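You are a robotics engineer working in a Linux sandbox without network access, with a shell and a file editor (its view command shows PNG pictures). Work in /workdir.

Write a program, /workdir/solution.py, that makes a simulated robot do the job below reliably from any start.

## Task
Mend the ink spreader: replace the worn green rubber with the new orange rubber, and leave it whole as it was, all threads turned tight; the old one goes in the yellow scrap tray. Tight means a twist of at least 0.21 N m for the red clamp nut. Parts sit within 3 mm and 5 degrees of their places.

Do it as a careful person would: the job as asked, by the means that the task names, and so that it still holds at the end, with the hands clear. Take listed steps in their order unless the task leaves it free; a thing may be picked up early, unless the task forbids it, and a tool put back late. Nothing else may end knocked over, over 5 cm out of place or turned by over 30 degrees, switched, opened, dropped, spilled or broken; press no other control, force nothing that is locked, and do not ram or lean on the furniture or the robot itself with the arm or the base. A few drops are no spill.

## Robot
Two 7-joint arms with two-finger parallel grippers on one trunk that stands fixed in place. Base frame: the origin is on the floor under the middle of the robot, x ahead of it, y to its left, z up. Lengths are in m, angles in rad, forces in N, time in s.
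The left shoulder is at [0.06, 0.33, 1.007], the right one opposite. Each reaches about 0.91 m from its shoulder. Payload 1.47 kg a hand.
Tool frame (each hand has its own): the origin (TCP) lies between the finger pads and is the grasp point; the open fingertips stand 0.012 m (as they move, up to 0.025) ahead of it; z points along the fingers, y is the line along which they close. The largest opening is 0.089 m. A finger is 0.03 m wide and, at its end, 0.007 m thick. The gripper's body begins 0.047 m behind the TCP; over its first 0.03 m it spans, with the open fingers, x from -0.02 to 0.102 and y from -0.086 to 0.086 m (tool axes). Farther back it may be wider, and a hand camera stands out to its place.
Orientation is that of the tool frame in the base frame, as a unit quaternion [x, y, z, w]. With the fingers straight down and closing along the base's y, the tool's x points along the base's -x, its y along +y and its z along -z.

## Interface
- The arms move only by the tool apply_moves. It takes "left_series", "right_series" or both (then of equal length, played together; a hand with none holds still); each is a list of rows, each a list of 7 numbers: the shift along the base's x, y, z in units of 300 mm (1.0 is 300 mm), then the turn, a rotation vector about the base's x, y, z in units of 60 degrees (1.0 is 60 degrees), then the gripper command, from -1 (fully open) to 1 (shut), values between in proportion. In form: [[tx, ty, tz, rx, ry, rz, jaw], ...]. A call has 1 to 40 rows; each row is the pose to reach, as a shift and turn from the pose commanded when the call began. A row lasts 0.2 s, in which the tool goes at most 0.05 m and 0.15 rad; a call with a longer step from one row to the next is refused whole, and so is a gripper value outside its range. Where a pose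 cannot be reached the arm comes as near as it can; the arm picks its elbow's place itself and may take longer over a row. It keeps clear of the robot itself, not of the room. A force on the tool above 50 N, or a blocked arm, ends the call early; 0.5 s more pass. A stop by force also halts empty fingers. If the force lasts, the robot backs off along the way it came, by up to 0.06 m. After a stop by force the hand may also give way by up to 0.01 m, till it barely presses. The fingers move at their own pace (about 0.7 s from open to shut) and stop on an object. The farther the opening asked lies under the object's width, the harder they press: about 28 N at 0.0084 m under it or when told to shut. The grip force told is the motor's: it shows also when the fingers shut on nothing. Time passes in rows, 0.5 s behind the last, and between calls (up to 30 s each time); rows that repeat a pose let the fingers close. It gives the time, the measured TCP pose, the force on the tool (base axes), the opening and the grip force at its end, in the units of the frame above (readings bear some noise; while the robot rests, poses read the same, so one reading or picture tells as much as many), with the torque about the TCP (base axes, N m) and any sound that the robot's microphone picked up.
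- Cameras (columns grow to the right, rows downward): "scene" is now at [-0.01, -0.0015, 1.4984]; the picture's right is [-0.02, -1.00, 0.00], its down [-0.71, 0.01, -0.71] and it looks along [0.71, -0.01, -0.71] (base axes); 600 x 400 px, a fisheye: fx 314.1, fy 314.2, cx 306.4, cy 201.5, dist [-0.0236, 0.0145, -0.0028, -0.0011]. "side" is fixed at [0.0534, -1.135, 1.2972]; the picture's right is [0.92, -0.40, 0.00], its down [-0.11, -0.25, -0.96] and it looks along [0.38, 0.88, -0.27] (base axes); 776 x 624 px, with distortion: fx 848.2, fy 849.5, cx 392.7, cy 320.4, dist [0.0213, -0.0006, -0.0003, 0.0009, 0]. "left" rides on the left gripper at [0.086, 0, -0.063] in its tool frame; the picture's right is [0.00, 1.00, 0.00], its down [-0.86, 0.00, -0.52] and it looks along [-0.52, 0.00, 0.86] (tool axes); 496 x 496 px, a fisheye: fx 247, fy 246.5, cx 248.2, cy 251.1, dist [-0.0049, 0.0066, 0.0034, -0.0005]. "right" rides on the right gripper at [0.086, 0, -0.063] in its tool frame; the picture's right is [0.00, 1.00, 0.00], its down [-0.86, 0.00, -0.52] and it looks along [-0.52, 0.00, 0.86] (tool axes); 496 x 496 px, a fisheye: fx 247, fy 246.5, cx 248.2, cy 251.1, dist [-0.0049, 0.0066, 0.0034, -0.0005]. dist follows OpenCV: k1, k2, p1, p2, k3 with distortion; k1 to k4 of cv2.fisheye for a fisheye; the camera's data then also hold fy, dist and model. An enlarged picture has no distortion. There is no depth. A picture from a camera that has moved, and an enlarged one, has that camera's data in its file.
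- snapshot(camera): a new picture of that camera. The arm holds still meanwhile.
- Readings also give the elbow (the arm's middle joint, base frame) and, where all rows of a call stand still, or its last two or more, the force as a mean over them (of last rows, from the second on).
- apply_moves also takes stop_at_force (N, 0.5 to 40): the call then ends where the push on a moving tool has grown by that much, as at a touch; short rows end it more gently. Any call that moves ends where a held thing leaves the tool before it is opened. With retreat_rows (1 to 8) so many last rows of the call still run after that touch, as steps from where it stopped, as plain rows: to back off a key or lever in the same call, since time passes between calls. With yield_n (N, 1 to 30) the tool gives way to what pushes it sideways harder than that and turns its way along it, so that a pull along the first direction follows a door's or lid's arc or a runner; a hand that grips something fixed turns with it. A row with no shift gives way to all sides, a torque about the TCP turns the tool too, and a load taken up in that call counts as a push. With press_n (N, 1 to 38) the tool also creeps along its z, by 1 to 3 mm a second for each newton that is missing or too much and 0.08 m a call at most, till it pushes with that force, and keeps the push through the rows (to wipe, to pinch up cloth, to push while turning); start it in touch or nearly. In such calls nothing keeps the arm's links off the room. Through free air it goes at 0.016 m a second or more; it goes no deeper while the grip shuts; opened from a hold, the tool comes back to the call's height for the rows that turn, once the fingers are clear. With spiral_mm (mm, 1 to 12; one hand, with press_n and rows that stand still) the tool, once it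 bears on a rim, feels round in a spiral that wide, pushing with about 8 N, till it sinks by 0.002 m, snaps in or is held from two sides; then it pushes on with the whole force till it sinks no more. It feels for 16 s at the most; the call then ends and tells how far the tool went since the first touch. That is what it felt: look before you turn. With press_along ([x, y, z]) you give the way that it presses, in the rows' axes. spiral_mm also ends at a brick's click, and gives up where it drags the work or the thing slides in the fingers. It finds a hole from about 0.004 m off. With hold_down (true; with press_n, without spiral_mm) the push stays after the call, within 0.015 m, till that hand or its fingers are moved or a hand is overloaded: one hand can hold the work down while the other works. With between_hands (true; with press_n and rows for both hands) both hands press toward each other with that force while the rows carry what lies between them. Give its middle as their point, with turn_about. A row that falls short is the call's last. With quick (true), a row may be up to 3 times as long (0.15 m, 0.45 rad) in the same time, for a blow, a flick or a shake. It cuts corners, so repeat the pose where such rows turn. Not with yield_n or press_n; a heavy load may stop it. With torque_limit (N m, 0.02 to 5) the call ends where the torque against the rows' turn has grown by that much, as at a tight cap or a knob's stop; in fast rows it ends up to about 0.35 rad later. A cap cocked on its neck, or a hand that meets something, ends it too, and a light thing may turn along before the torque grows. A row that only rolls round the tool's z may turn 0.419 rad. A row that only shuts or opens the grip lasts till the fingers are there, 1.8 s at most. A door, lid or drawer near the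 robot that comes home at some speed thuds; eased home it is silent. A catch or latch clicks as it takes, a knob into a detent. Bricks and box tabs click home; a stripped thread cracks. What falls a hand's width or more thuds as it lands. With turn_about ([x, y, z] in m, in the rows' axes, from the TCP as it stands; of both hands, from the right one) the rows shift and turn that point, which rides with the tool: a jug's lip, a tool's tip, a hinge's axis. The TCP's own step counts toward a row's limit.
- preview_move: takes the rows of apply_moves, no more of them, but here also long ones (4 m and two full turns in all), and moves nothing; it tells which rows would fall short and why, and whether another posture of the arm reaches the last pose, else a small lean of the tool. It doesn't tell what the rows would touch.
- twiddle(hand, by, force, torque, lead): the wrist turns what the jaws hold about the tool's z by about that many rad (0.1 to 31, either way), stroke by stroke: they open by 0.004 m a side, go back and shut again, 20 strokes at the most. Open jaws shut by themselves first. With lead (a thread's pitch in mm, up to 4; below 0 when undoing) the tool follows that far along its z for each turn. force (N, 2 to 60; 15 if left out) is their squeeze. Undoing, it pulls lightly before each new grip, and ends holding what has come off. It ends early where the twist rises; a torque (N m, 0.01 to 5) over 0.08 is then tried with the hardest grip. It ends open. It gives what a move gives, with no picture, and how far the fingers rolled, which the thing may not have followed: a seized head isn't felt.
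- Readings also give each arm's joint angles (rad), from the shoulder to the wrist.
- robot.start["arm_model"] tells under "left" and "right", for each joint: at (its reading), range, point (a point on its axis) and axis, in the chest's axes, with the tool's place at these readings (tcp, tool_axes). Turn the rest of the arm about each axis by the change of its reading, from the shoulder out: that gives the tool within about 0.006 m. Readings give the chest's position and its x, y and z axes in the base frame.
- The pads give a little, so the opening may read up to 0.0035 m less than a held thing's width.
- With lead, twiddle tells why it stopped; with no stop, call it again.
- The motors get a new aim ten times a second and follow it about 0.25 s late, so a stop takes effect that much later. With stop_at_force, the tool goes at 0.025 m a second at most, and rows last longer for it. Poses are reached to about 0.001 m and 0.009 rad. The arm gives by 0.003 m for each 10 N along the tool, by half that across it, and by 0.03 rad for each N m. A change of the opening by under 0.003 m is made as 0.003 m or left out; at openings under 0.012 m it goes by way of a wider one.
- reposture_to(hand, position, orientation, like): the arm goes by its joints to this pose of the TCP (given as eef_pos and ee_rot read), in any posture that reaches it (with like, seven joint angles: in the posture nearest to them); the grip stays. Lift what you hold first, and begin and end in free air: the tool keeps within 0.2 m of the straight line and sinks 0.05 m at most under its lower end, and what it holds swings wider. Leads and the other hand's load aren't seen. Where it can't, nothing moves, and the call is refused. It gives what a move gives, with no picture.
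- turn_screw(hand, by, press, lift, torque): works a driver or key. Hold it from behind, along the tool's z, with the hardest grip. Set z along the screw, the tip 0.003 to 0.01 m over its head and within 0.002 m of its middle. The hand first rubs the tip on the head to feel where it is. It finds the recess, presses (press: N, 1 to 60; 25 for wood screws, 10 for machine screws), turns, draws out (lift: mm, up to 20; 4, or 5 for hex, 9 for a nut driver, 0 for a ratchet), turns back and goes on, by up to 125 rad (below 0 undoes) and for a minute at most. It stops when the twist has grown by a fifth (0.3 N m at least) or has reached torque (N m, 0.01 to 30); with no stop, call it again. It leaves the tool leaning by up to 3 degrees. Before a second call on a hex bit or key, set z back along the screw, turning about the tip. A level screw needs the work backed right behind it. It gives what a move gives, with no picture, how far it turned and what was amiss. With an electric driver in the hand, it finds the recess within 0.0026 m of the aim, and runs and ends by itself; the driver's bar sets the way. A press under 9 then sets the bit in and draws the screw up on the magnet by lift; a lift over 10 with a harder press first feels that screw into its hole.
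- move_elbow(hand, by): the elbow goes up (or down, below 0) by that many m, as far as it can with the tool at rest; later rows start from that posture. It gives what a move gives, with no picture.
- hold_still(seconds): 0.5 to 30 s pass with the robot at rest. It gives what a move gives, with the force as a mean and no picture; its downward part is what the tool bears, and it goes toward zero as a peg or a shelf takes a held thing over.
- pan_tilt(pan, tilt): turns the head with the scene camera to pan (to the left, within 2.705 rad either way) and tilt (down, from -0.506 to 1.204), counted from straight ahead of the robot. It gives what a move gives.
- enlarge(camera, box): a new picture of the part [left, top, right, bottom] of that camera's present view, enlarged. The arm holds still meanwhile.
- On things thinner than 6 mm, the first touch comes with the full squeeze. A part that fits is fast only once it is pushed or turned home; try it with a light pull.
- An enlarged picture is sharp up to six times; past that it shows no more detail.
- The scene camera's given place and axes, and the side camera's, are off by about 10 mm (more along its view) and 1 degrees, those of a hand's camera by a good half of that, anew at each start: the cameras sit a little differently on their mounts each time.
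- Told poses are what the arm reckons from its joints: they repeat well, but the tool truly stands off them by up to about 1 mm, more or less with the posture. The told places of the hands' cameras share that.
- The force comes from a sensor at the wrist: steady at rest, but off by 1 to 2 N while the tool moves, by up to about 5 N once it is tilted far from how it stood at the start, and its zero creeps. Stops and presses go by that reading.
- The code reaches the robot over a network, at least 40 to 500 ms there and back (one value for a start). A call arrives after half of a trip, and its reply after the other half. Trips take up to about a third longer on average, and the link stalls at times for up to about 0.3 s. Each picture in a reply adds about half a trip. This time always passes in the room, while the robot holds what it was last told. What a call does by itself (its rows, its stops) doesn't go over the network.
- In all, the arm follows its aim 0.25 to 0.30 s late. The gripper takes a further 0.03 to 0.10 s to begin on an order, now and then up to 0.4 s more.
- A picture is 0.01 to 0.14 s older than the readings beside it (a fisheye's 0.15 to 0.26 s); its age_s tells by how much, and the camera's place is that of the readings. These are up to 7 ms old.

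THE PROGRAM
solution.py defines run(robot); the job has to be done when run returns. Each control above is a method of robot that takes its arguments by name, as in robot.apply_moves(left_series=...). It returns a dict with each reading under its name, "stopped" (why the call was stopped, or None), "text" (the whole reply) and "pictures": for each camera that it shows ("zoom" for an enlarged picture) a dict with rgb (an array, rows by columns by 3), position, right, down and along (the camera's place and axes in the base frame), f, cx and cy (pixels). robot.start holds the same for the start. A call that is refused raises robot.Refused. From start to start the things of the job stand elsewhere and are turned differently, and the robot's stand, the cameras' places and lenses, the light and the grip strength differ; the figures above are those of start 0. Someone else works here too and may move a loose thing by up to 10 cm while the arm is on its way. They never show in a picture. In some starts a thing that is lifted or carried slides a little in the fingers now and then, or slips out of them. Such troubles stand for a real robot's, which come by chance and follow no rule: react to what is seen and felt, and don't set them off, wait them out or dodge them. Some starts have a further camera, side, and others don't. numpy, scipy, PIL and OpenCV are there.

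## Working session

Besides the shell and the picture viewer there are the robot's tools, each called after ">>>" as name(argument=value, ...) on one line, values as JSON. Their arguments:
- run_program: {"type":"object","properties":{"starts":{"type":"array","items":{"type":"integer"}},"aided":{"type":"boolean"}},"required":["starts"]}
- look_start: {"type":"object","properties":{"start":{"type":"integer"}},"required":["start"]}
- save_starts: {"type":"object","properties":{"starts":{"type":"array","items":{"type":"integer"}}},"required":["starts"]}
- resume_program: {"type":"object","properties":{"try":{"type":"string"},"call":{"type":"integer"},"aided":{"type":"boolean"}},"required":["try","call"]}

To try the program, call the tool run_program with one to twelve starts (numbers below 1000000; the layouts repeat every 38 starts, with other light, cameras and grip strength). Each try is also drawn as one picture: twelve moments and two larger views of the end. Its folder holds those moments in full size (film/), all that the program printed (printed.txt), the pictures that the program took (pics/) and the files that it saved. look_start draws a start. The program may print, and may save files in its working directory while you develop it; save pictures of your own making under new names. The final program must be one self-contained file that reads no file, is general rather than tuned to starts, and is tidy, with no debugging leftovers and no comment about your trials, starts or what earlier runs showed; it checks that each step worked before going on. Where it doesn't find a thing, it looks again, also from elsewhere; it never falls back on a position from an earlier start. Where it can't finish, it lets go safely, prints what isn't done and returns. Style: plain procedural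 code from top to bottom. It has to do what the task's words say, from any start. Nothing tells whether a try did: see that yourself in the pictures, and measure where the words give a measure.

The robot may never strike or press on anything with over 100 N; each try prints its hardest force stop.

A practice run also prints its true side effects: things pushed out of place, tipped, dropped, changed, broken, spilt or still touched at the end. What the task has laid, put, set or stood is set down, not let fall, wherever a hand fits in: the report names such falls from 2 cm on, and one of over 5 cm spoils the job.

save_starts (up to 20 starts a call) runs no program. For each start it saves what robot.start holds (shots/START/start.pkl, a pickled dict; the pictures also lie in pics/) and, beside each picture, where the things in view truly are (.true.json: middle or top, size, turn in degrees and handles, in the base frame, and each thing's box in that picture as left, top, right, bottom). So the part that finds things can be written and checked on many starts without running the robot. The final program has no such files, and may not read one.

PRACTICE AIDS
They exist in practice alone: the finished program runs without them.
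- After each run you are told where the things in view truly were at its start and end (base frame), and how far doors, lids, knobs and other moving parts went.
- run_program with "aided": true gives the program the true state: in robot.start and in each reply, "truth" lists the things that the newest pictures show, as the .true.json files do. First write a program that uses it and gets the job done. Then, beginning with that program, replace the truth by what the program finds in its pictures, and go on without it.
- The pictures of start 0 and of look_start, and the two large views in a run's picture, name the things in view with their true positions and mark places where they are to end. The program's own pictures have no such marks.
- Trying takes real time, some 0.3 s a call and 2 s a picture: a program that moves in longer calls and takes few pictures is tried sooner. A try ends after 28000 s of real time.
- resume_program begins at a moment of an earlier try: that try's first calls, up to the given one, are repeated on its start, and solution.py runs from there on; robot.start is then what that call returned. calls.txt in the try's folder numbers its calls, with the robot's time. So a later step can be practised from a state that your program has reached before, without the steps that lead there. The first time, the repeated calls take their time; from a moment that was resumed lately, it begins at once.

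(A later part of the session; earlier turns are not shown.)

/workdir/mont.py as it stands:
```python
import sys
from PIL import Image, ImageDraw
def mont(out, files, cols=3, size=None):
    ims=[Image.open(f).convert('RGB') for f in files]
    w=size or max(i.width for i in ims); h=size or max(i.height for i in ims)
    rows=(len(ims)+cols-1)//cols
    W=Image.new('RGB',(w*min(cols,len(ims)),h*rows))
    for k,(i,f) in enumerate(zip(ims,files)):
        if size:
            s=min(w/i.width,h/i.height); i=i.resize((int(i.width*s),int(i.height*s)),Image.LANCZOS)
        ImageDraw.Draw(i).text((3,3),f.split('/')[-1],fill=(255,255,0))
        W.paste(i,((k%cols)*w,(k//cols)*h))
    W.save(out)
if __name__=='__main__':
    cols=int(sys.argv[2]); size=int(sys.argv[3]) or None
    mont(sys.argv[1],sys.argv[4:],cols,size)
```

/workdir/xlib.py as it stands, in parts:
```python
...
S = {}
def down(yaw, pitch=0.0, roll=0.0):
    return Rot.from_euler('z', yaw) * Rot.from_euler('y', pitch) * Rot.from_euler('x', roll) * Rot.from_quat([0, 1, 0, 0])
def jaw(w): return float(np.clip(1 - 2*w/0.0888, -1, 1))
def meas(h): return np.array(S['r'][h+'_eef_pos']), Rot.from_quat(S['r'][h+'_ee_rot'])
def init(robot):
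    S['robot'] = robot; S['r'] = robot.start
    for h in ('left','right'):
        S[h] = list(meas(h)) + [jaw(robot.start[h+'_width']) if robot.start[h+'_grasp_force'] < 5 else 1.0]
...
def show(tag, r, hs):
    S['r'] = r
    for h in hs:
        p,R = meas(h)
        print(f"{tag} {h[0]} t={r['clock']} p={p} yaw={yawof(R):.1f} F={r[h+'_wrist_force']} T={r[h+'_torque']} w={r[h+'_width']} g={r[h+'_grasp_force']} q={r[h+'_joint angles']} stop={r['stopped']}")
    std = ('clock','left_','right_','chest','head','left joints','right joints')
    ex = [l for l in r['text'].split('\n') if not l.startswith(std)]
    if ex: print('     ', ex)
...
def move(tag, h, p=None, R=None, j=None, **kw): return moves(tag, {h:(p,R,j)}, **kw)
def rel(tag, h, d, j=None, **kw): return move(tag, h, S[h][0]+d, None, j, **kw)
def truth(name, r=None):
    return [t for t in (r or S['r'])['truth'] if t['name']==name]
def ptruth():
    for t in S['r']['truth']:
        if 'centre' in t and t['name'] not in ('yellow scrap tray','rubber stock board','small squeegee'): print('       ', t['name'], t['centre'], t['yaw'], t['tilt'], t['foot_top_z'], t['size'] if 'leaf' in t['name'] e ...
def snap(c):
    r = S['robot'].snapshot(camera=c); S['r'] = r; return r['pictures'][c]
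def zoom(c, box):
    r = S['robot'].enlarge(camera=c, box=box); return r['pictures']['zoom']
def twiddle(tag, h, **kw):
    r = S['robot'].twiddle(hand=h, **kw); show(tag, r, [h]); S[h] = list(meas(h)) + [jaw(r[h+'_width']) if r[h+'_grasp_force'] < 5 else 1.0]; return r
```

```bash
cd /workdir; grep -E "^(still|touch)" runs/004_start0/printed.txt | cut -c1-125; ls runs/004_start0/pics | grep png; cd runs/004_start0/pics;  python3 ../../../mont.py /workdir/viz/a.png 3 600 $(ls *.png | tail -5)
```

```text
touch r t=8.4 p=[ 0.7009 -0.1998  0.8679] yaw=-90.0 F=[-0.1, 0.2, 0.3] T=[-0.03, -0.01, 0.0] w=0.0888 g=0.0 q=[0.644, 0.853, 
still r t=9.4 p=[ 0.6998 -0.2     0.8679] yaw=-90.0 F=[-0.3, 0.1, 0.1] T=[-0.01, -0.05, 0.0] w=0.0888 g=0.0 q=[0.646, 0.85, -
touch r t=14.5 p=[ 0.6998 -0.1994  0.8694] yaw=-90.0 F=[-0.1, 0.0, 0.6] T=[0.0, -0.01, 0.01] w=0.07 g=0.3 q=[0.641, 0.843, -0
still r t=15.6 p=[ 0.6999 -0.1994  0.8694] yaw=-90.0 F=[0.0, 0.2, 0.8] T=[-0.03, 0.04, 0.01] w=0.07 g=0.2 q=[0.641, 0.845, -0
touch r t=20.5 p=[ 0.6999 -0.2008  0.8716] yaw=-90.0 F=[-0.2, 0.4, 1.0] T=[-0.06, -0.03, 0.01] w=0.0601 g=0.1 q=[0.634, 0.838
still r t=21.6 p=[ 0.6989 -0.2007  0.8717] yaw=-90.0 F=[-0.9, -0.1, 1.3] T=[0.0, 0.0, 0.02] w=0.0601 g=0.1 q=[0.637, 0.834, -
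touch r t=26.3 p=[ 0.6999 -0.1997  0.8731] yaw=-90.0 F=[0.0, 0.3, 0.7] T=[-0.02, -0.01, 0.0] w=0.05 g=0.0 q=[0.628, 0.834, -0
still r t=27.4 p=[ 0.6999 -0.1996  0.8731] yaw=-90.0 F=[-0.2, 0.2, 0.3] T=[-0.03, -0.03, 0.01] w=0.05 g=0.2 q=[0.628, 0.834, 
touch r t=33.6 p=[ 0.6998 -0.1997  0.8748] yaw=-90.0 F=[-0.4, -0.1, 0.6] T=[-0.01, -0.04, 0.02] w=0.04 g=0.4 q=[0.623, 0.829,
still r t=34.7 p=[ 0.7    -0.1997  0.8748] yaw=-90.0 F=[-0.2, 0.0, 0.4] T=[0.01, -0.01, 0.01] w=0.04 g=0.1 q=[0.623, 0.829, -
touch r t=39.1 p=[ 0.7002 -0.2002  0.8754] yaw=-90.0 F=[0.0, 0.2, 0.5] T=[-0.04, 0.01, 0.01] w=0.03 g=0.2 q=[0.618, 0.826, -0
still r t=40.2 p=[ 0.7002 -0.2002  0.8754] yaw=-90.0 F=[0.0, 0.1, 0.7] T=[-0.02, 0.0, 0.01] w=0.03 g=0.2 q=[0.618, 0.826, -0.
touch r t=44.5 p=[ 0.6997 -0.2005  0.8758] yaw=-90.0 F=[0.2, 0.1, 0.4] T=[-0.01, -0.02, 0.0] w=0.02 g=0.1 q=[0.616, 0.82, -0.
still r t=45.6 p=[ 0.6996 -0.2005  0.8758] yaw=-90.0 F=[0.0, 0.1, 0.1] T=[-0.01, -0.02, 0.0] w=0.02 g=0.0 q=[0.616, 0.82, -0.
touch r t=50.3 p=[ 0.6999 -0.1997  0.8748] yaw=-90.0 F=[0.0, -0.1, 0.9] T=[-0.01, 0.03, 0.01] w=0.0 g=22.8 q=[0.611, 0.822, -
still r t=51.3 p=[ 0.6999 -0.1997  0.8748] yaw=-90.0 F=[0.3, -0.1, 0.2] T=[0.02, 0.05, 0.0] w=0.0 g=22.5 q=[0.611, 0.822, -0.
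touch r t=58.4 p=[ 0.6367 -0.0073  0.8968] yaw=-72.9 F=[-0.2, -0.1, 0.6] T=[0.0, -0.01, 0.01] w=0.0 g=21.8 q=[0.834, 0.805, -
still r t=59.5 p=[ 0.6369 -0.0074  0.8968] yaw=-72.9 F=[0.0, 0.0, 0.4] T=[0.0, -0.02, 0.0] w=0.0 g=22.6 q=[0.834, 0.805, -0.5
touch r t=64.2 p=[ 0.589  -0.0226  0.8999] yaw=-72.9 F=[0.3, 0.1, 0.7] T=[0.01, 0.0, 0.0] w=0.0 g=21.8 q=[0.937, 0.6, -0.545,
still r t=65.3 p=[ 0.589  -0.0226  0.8999] yaw=-72.9 F=[0.1, 0.3, 0.3] T=[-0.04, 0.0, 0.0] w=0.0 g=22.2 q=[0.937, 0.6, -0.545
touch r t=70.6 p=[ 0.5634 -0.0296  0.8918] yaw=-72.9 F=[-0.3, -0.3, 1.0] T=[0.03, 0.01, 0.01] w=0.0 g=22.2 q=[0.969, 0.511, -
still r t=71.7 p=[ 0.5635 -0.0295  0.8918] yaw=-72.9 F=[-0.1, -0.3, 1.1] T=[0.03, 0.02, 0.01] w=0.0 g=22.6 q=[0.97, 0.511, -0
000_left.png
000_right.png
000_scene.png
000_side.png
065_right.png
066_side.png
069_right.png
072_right.png
073_side.png
```

View /workdir/viz/a.png

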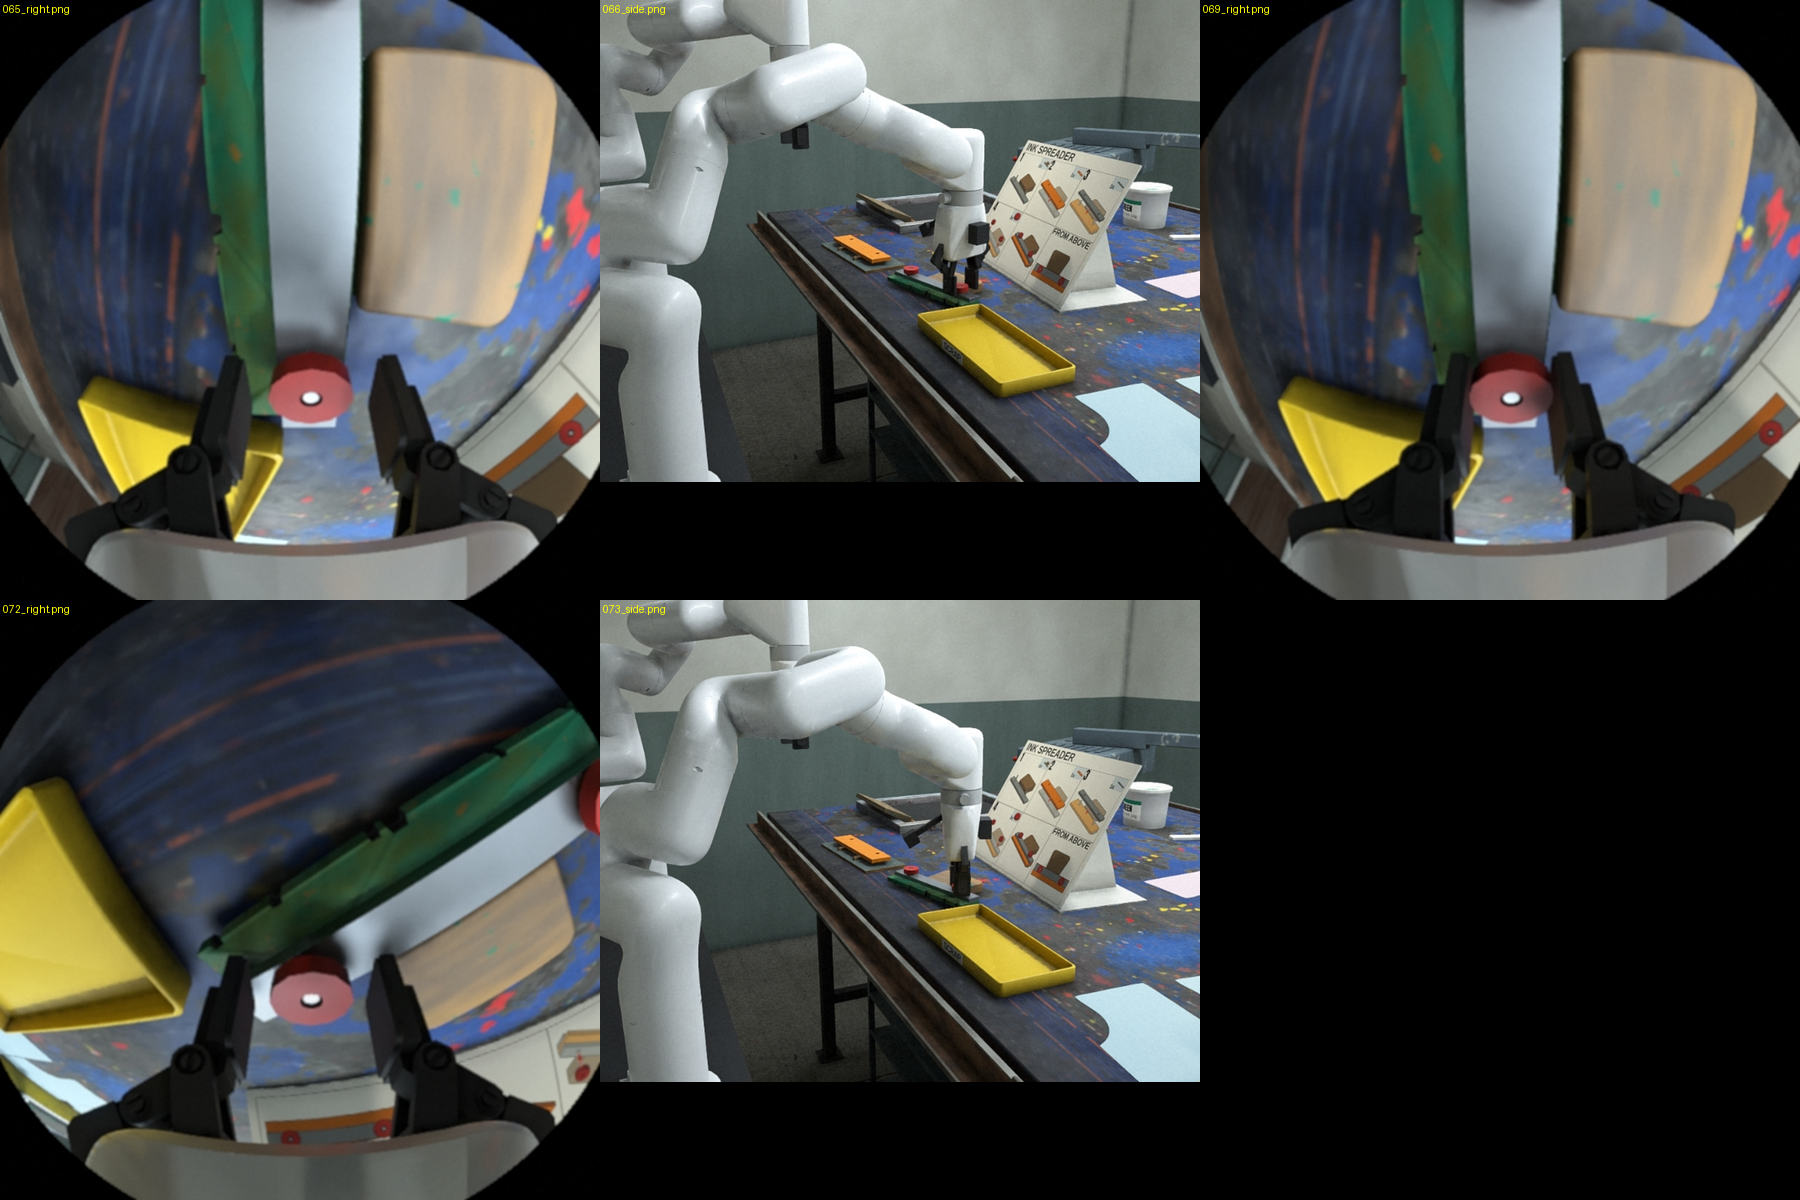

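```bash
cd /workdir; cat > e2.py <<'EOF'
def run(robot):
    init(robot)
    h='right'
    for k in range(8):
        r = twiddle('tw', h, by=-6.28, lead=-1.5, force=20)
        snap('right'); print(truth('red clamp nut'), truth('clamp bar'))
        if r['right_grasp_force'] > 5: break
    rel('up', h, [0,0,0.03], step=0.01)
    snap('right'); ptruth()
    zoom('side', [400,320,520,400])
    rel('up', h, [0,-0.03,0.0], step=0.01)
    snap('right')
    zoom('right', [190,200,310,320])
    zoom('side', [440,345,490,395])
EOF
cat xlib.py e2.py > solution.py; tail -3 runs/004_start0/calls.txt
```

```text
57 95.6 s twiddle
58 95.7 s snapshot
59 95.8 s snapshot
```

>>> resume_program(try="004_start0", call=59, aided=true)

```text
start 0: the program ran to its end; ended at 281 s after 19 calls; force stops 0; side effects: sq nut1 is still touched; picture: runs/005_start0/film.png
truly, at the start (base frame, m): spreader holder middle [0.624, -0.012, 0.868], turned -73.0 degrees; new orange rubber middle [0.542, 0.289, 0.87], turned -84.0 degrees; clamp bar middle [0.589, -0.022, 0.871], turned -73.0 degrees; red clamp nut middle [0.568, 0.047, 0.881], turned -73.0 degrees; red clamp nut middle [0.61, -0.091, 0.881], turned -73.0 degrees; worn green rubber middle [0.58, -0.025, 0.862], turned -73.0 degrees; scrap top [0.552, -0.3, 0.854], turned -90.0 degrees; rubber stock board middle [0.542, 0.289, 0.858], turned -84.0 degrees; yellow scrap tray middle [0.552, -0.3, 0.862], turned -90.0 degrees
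truly, at the end (base frame, m): spreader holder middle [0.617, -0.012, 0.868], turned -72.0 degrees; new orange rubber middle [0.542, 0.289, 0.87], turned -84.0 degrees; clamp bar middle [0.583, -0.023, 0.871], turned -72.0 degrees; red clamp nut middle [0.56, 0.045, 0.881], turned -72.0 degrees; red clamp nut middle [0.605, -0.122, 0.924], turned -38.0 degrees; worn green rubber middle [0.574, -0.026, 0.862], turned -72.0 degrees; scrap top [0.552, -0.3, 0.854], turned -90.0 degrees; yellow scrap tray middle [0.552, -0.3, 0.862], turned -90.0 degrees; spreader leaflet middle [0.869, -0.004, 0.983], turned -95.0 degrees; rubber stock board middle [0.542, 0.289, 0.858], turned -84.0 degrees
0.606, -0.092, 0.887], 'size': [0.032, 0.032, 0.013], 'yaw': 93.0, 'tilt': 0, 'foot_top_z': [0.88, 0.893]}] [{'name': 'clamp bar', 'centre': [0.586, -0.023, 0.871], 'size': [0.22, 0.026, 0.008], 'yaw': -74.0, 'tilt': 0, 'foot_top_z': [0.867, 0.875]}]
tw r t=260.0 p=[ 0.604  -0.0912  0.9084] yaw=-20.9 F=[-0.3, 0.3, 0.3] T=[-0.06, -0.05, 0.01] w=0.0448 g=0.1 q=[0.012, 0.517, 0.499, 1.58, -0.253, 1.112, -2.208] stop=None
      ['fingers rolled: -6.283', 'strokes: 3']
[{'name': 'red clamp nut', 'centre': [0.564, 0.045, 0.881], 'size': [0.032, 0.032, 0.013], 'yaw': -73.0, 'tilt': 0, 'foot_top_z': [0.875, 0.888]}, {'name': 'red clamp nut', 'centre': [0.606, -0.093, 0.888], 'size': [0.032, 0.032, 0.013], 'yaw': 93.0, 'tilt': 0, 'foot_top_z': [0.882, 0.895]}] [{'name': 'clamp bar', 'centre': [0.585, -0.024, 0.871], 'size': [0.22, 0.026, 0.008], 'yaw': -73.0, 'tilt': 0, 'foot_top_z': [0.867, 0.875]}]
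tw r t=277.3 p=[ 0.6056 -0.0901  0.9147] yaw=29.0 F=[0.2, 0.1, -0.1] T=[-0.02, 0.02, 0.0] w=0.0295 g=27.5 q=[-0.101, 0.56, 0.661, 1.552, -0.354, 1.157, -3.016] stop=it has come off its thread and is still held
      ['fingers rolled: -4.014', 'strokes: 2', 'stopped: it has come off its thread and is still held']
[{'name': 'red clamp nut', 'centre': [0.56, 0.045, 0.881], 'size': [0.032, 0.032, 0.013], 'yaw': -72.0, 'tilt': 0, 'foot_top_z': [0.875, 0.888]}, {'name': 'red clamp nut', 'centre': [0.605, -0.092, 0.894], 'size': [0.032, 0.032, 0.013], 'yaw': -38.0, 'tilt': 2, 'foot_top_z': [0.887, 0.902]}] [{'name': 'clamp bar', 'centre': [0.583, -0.023, 0.871], 'size': [0.22, 0.026, 0.008], 'yaw': -72.0, 'tilt': 0, 'foot_top_z': [0.867, 0.875]}]
up r t=278.8 p=[ 0.6053 -0.0907  0.9446] yaw=29.0 F=[0.0, -0.3, 0.0] T=[0.03, -0.01, 0.0] w=0.0295 g=27.8 q=[-0.103, 0.536, 0.674, 1.499, -0.333, 1.229, -3.03] stop=None
        spreader holder [0.617, -0.012, 0.868] -72.0 0 [0.85, 0.887] 
        new orange rubber [0.542, 0.289, 0.87] -84.0 0 [0.866, 0.875] 
        clamp bar [0.583, -0.023, 0.871] -72.0 0 [0.867, 0.875] 
        red clamp nut [0.56, 0.045, 0.881] -72.0 0 [0.875, 0.888] 
        red clamp nut [0.604, -0.092, 0.924] -38.0 2 [0.917, 0.931] 
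        worn green rubber [0.574, -0.026, 0.862] -72.0 0 [0.858, 0.867] 
        spreader leaflet [0.869, -0.004, 0.983] -95.0 0 [0.85, 1.115] [0.42, 0.193, 0.265]
up r t=280.4 p=[ 0.6056 -0.1202  0.9443] yaw=29.0 F=[-0.2, 0.0, 0.0] T=[0.0, -0.04, 0.0] w=0.0295 g=28.0 q=[-0.223, 0.515, 0.75, 1.559, -0.356, 1.215, -3.058] stop=None
```

```bash
cd /workdir; grep -v "^\[{" runs/005_start0/printed.txt | head -14 | cut -c1-220;  grep "^\[{" runs/005_start0/printed.txt | cut -c140-330; cd runs/005_start0/pics; ls *.png;  python3 ../../../mont.py /workdir/viz/a.png 3 600 $(ls *.png | tail -6)
```

```text
tw r t=129.5 p=[ 0.6076 -0.0908  0.9024] yaw=-20.7 F=[-0.3, 0.5, 0.1] T=[-0.07, -0.05, 0.01] w=0.0463 g=0.0 q=[0.298, 0.487, 0.138, 1.576, -0.07, 1.082, -2.328] stop=None
      ['fingers rolled: -6.283', 'strokes: 3']
tw r t=162.3 p=[ 0.6069 -0.0911  0.9035] yaw=-21.0 F=[-0.5, 0.3, 0.4] T=[-0.05, -0.08, 0.01] w=0.0452 g=0.0 q=[0.161, 0.503, 0.314, 1.573, -0.169, 1.098, -2.258] stop=None
      ['fingers rolled: -6.283', 'strokes: 3']
tw r t=194.9 p=[ 0.6068 -0.0909  0.9052] yaw=-21.0 F=[0.1, 0.2, 0.5] T=[-0.03, 0.02, 0.01] w=0.0456 g=0.0 q=[0.084, 0.506, 0.412, 1.585, -0.227, 1.089, -2.222] stop=None
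      ['fingers rolled: -6.283', 'strokes: 3']
tw r t=227.2 p=[ 0.6048 -0.0911  0.9067] yaw=-21.0 F=[-0.2, 0.4, 0.0] T=[-0.06, -0.04, 0.0] w=0.0448 g=0.0 q=[0.033, 0.501, 0.469, 1.602, -0.241, 1.079, -2.215] stop=None
      ['fingers rolled: -6.283', 'strokes: 3']
tw r t=260.0 p=[ 0.604  -0.0912  0.9084] yaw=-20.9 F=[-0.3, 0.3, 0.3] T=[-0.06, -0.05, 0.01] w=0.0448 g=0.1 q=[0.012, 0.517, 0.499, 1.58, -0.253, 1.112, -2.208] stop=None
      ['fingers rolled: -6.283', 'strokes: 3']
tw r t=277.3 p=[ 0.6056 -0.0901  0.9147] yaw=29.0 F=[0.2, 0.1, -0.1] T=[-0.02, 0.02, 0.0] w=0.0295 g=27.5 q=[-0.101, 0.56, 0.661, 1.552, -0.354, 1.157, -3.016] stop=it has come off its thread and is still held
      ['fingers rolled: -4.014', 'strokes: 2', 'stopped: it has come off its thread and is still held']
up r t=278.8 p=[ 0.6053 -0.0907  0.9446] yaw=29.0 F=[0.0, -0.3, 0.0] T=[0.03, -0.01, 0.0] w=0.0295 g=27.8 q=[-0.103, 0.536, 0.674, 1.499, -0.333, 1.229, -3.03] stop=None
        spreader holder [0.617, -0.012, 0.868] -72.0 0 [0.85, 0.887] 
.888]}, {'name': 'red clamp nut', 'centre': [0.608, -0.093, 0.883], 'size': [0.032, 0.032, 0.013], 'yaw': 98.0, 'tilt': 0, 'foot_top_z': [0.877, 0.89]}] [{'name': 'clamp bar', 'centre': [0.58
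.888]}, {'name': 'red clamp nut', 'centre': [0.608, -0.093, 0.884], 'size': [0.032, 0.032, 0.013], 'yaw': 97.0, 'tilt': 0, 'foot_top_z': [0.878, 0.891]}] [{'name': 'clamp bar', 'centre': [0.5
.888]}, {'name': 'red clamp nut', 'centre': [0.607, -0.092, 0.886], 'size': [0.032, 0.032, 0.013], 'yaw': 93.0, 'tilt': 0, 'foot_top_z': [0.879, 0.892]}] [{'name': 'clamp bar', 'centre': [0.5
.888]}, {'name': 'red clamp nut', 'centre': [0.606, -0.092, 0.887], 'size': [0.032, 0.032, 0.013], 'yaw': 93.0, 'tilt': 0, 'foot_top_z': [0.88, 0.893]}] [{'name': 'clamp bar', 'centre': [0.58
.888]}, {'name': 'red clamp nut', 'centre': [0.606, -0.093, 0.888], 'size': [0.032, 0.032, 0.013], 'yaw': 93.0, 'tilt': 0, 'foot_top_z': [0.882, 0.895]}] [{'name': 'clamp bar', 'centre': [0.5
888]}, {'name': 'red clamp nut', 'centre': [0.605, -0.092, 0.894], 'size': [0.032, 0.032, 0.013], 'yaw': -38.0, 'tilt': 2, 'foot_top_z': [0.887, 0.902]}] [{'name': 'clamp bar', 'centre': [0.5
074_side.png
077_right.png
080_right.png
083_right.png
086_right.png
089_right.png
092_right.png
094_right.png
095_zoom.png
097_right.png
098_zoom.png
099_zoom.png
```

View /workdir/viz/a.png

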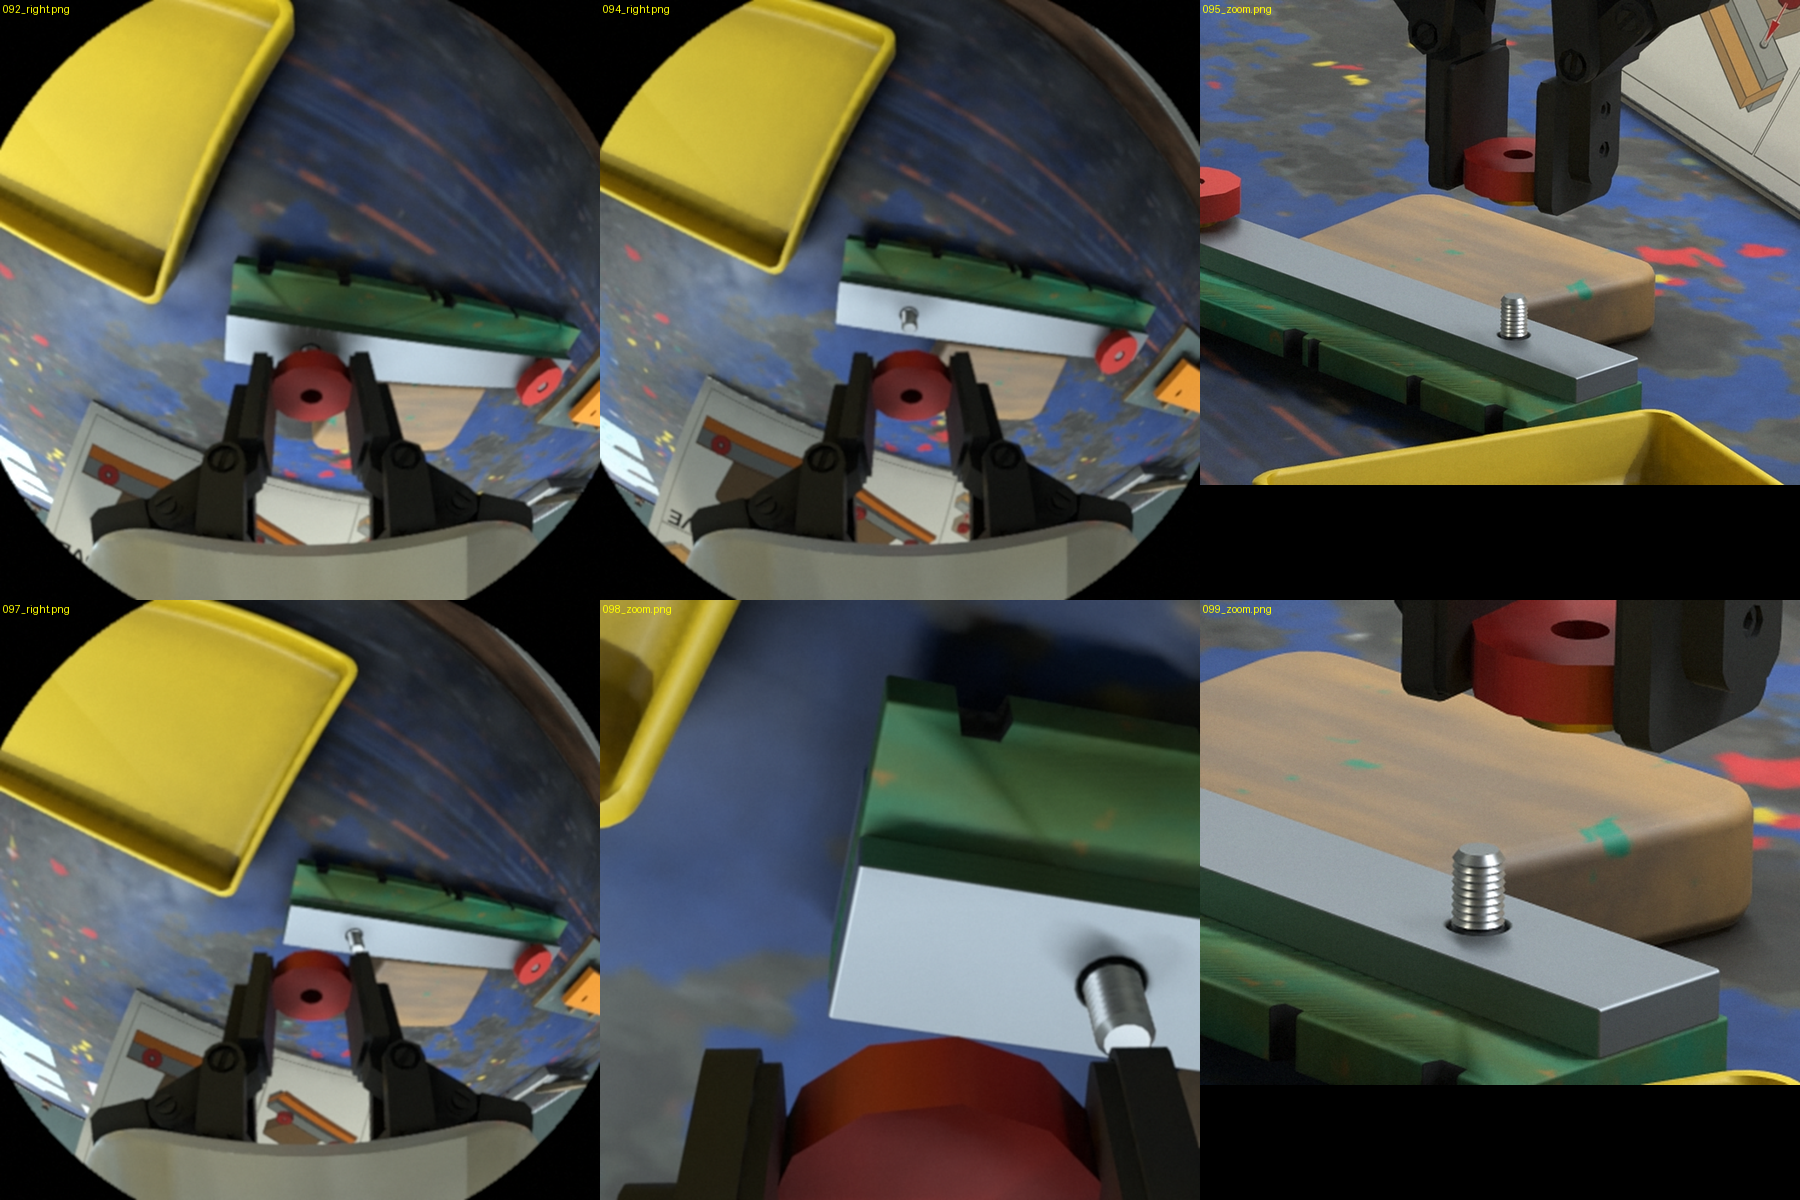

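```bash
cd /workdir; cat >> xlib.py <<'EOF'
Z = np.array([0,0,1.])
def frame(name='clamp bar'):
    bar = truth(name)[0]
    c = np.array(bar['centre']); d = np.radians(bar['yaw'] + 90)
    return c, d, np.array([-np.sin(d), np.cos(d), 0]), np.array([np.cos(d), np.sin(d), 0])
def roll(tag, h, a, dz=0.0, j=None, per=0.41, pre=0, **kw):
    """a: about base z"""
    j = S[h][2] if j is None else j
    n = int(np.ceil(abs(a)/per))
    rows = [[0,0,0,0,0,0,j]]*pre + [[0,0,float(dz*(i+1)/n/0.3),0,0,float(a*(i+1)/n/(np.pi/3)),j] for i in range(n)]
    r = S['robot'].apply_moves(**{h+'_series': rows}, **kw); show(tag, r, [h])
    S[h] = [S[h][0]+dz*Z, Rot.from_euler('z', a)*S[h][1], j]
    if r['stopped']: S[h][:2] = meas(h)
    return r
def still(h, s=0.5):
    r = S['robot'].hold_still(seconds=s); show('still', r, [h]); return r
EOF
cat > e3.py <<'EOF'
import time
def run(robot):
    init(robot); t0=time.time()
    snap('side')
    c,d,u,b = frame()
    h='right'
    p = c - 0.085*u + 0.07*b
    move('park', h, [p[0],p[1],0.93], down(d-np.pi/2))
    move('park', h, [p[0],p[1],0.885])
    rel('touch', h, [0,0,-0.02], step=0.003, stop_at_force=3)
    move('open', h, j=jaw(0.045))
    rel('up', h, [0,0,0.08]); snap(h); ptruth()
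    move('away', h, [0.5,-0.3,1.0])
    h='left'
    p = c + 0.072*u
    move('nut', h, [p[0],p[1],0.98], down(0.1), jaw(0.045))
    snap(h); print(truth('red clamp nut'))
    p = max([np.array(t['centre']) for t in truth('red clamp nut')], key=lambda p:p[1])
    move('nut', h, [p[0],p[1],0.93], down(0.5))
    move('nut', h, [p[0],p[1],0.9015], step=0.01)
    print('real', time.time()-t0)
    for k in range(8):
        move('grip', h, j=1)
        try:
            roll('undo', h, 5.4, 0.00125*5.4/6.283)
        except robot.Refused as e:
            print('refused', e); roll('undo', h, 5.4, 0.00125*5.4/6.283, quick=True)
        snap(h); print('     ', [(t['centre'], t['yaw']) for t in truth('red clamp nut')+truth('clamp bar')])
        if k==7: break
        move('open', h, j=jaw(0.042))
        roll('back', h, -5.4)
    print('real', time.time()-t0)
    rel('up', h, [0,0,0.012], step=0.003, stop_at_force=2)
    snap(h); ptruth()
EOF
cat xlib.py e3.py > solution.py; tail -3 runs/005_start0/calls.txt
```

```text
76 280.5 s snapshot
77 280.6 s enlarge
78 280.7 s enlarge
```

>>> resume_program(try="005_start0", call=78, aided=true)

```text
start 0: the program crashed; ended at 367 s after 52 calls; force stops 0; side effects: sq nut0 is still touched; picture: runs/006_start0/film.png
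truly, at the start (base frame, m): spreader holder middle [0.624, -0.012, 0.868], turned -73.0 degrees; new orange rubber middle [0.542, 0.289, 0.87], turned -84.0 degrees; clamp bar middle [0.589, -0.022, 0.871], turned -73.0 degrees; red clamp nut middle [0.568, 0.047, 0.881], turned -73.0 degrees; red clamp nut middle [0.61, -0.091, 0.881], turned -73.0 degrees; worn green rubber middle [0.58, -0.025, 0.862], turned -73.0 degrees; scrap top [0.552, -0.3, 0.854], turned -90.0 degrees; rubber stock board middle [0.542, 0.289, 0.858], turned -84.0 degrees; yellow scrap tray middle [0.552, -0.3, 0.862], turned -90.0 degrees
truly, at the end (base frame, m): spreader holder middle [0.619, -0.009, 0.868], turned -69.0 degrees; new orange rubber middle [0.542, 0.289, 0.87], turned -84.0 degrees; clamp bar middle [0.585, -0.022, 0.871], turned -69.0 degrees; red clamp nut middle [0.559, 0.046, 0.902], turned -120.0 degrees; red clamp nut middle [0.676, -0.083, 0.856], turned -138.0 degrees; worn green rubber middle [0.576, -0.025, 0.862], turned -69.0 degrees; scrap top [0.552, -0.3, 0.854], turned -90.0 degrees; yellow scrap tray middle [0.552, -0.3, 0.862], turned -90.0 degrees; rubber stock board middle [0.542, 0.289, 0.858], turned -84.0 degrees; spreader leaflet middle [0.869, -0.004, 0.983], turned -95.0 degrees; first near wing screw middle [0.388, -0.646, 0.875], turned to 0.0 degrees (shut 0.0, open 180.0); front panel of the first station middle [0.627, -0.632, 0.85], its own corners [[0.588, -0.475, 0.85], [0.584, -0.775, 0.85], [0.69, -0.799, 0.85], [0.702, -0.481, 0.85]], 100% lying open; first near register stop middle [0.392, -0.646, 0.843], slid to 0.0 (shut -0.04, open 0.04)
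truly, parts that move: first near wing screw turns from 0 (shut) to 180 (open) degrees: 0 at the start, 0 to 0 on the way, 0 at the end; first near register stop slides from -40 (shut) to 40 (open) mm: 0 at the start, 0 to 0 on the way, 0 at the end
56.3 p=[0.5597 0.0452 0.909 ] yaw=-21.8 F=[-0.3, 0.4, 0.3] T=[0.05, 0.08, -0.03] w=0.0321 g=28.3 q=[1.485, 1.154, -1.578, 1.6, 1.154, 1.562, 2.648] stop=None
      [([0.558, 0.046, 0.889], -69.0), ([0.676, -0.083, 0.856], -138.0), ([0.584, -0.022, 0.871], -69.0)]
open l t=357.4 p=[0.5597 0.0452 0.9091] yaw=-21.8 F=[0.3, 0.0, 0.4] T=[0.01, 0.06, 0.0] w=0.0416 g=0.1 q=[1.487, 1.154, -1.578, 1.6, 1.154, 1.562, 2.646] stop=None
back l t=360.7 p=[0.5599 0.0452 0.9087] yaw=28.6 F=[0.4, -0.1, 0.2] T=[0.0, 0.06, 0.01] w=0.0416 g=0.0 q=[1.213, 0.567, -0.867, 1.656, 0.464, 1.145, -2.421] stop=None
grip l t=361.9 p=[0.5601 0.0454 0.9089] yaw=28.6 F=[0.5, 0.4, 0.7] T=[0.04, 0.06, 0.0] w=0.0316 g=28.1 q=[1.213, 0.567, -0.869, 1.656, 0.464, 1.145, -2.419] stop=None
undo l t=365.3 p=[0.5602 0.0454 0.9104] yaw=-22.0 F=[0.6, 0.0, 0.4] T=[0.01, 0.08, 0.0] w=0.0316 g=27.8 q=[1.482, 1.159, -1.583, 1.592, 1.155, 1.573, 2.644] stop=None
      [([0.559, 0.046, 0.89], -120.0), ([0.676, -0.083, 0.856], -138.0), ([0.585, -0.022, 0.871], -69.0)]
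real 101.48788070678711
up l t=367.0 p=[0.5599 0.0451 0.9218] yaw=-22.3 F=[0.5, 0.0, 0.3] T=[0.01, 0.08, 0.0] w=0.0316 g=27.2 q=[1.478, 1.141, -1.593, 1.576, 1.138, 1.59, 2.648] stop=None
        spreader holder [0.619, -0.009, 0.868] -69.0 0 [0.85, 0.887] 
        new orange rubber [0.542, 0.289, 0.87] -84.0 0 [0.866, 0.875] 
        clamp bar [0.585, -0.022, 0.871] -69.0 0 [0.867, 0.875] 
        red clamp nut [0.559, 0.046, 0.902] -120.0 0 [0.896, 0.909] 
        red clamp nut [0.676, -0.083, 0.856] -138.0 0 [0.85, 0.863] 
        worn green rubber [0.576, -0.025, 0.862] -69.0 0 [0.858, 0.867] 
        spreader leaflet [0.869, -0.004, 0.983] -95.0 0 [0.85, 1.115] [0.42, 0.193, 0.265]
Traceback (most recent call last):
  File "solution.py", line 104, in run
    snap(h); ptruth()
             ~~~~~~^^
  File "solution.py", line 48, in ptruth
    if 'centre' in t and t['name'] not in ('yellow scrap tray','rubber stock board','small squeegee'): print('       ', t['name'], t['centre'], t['yaw'], t['tilt'], t['foot_top_z'], t['size'] if 'leaf' in t['name'] else '')
                                                                                                                                                ~^^^^^^^
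KeyError: 'yaw'
```

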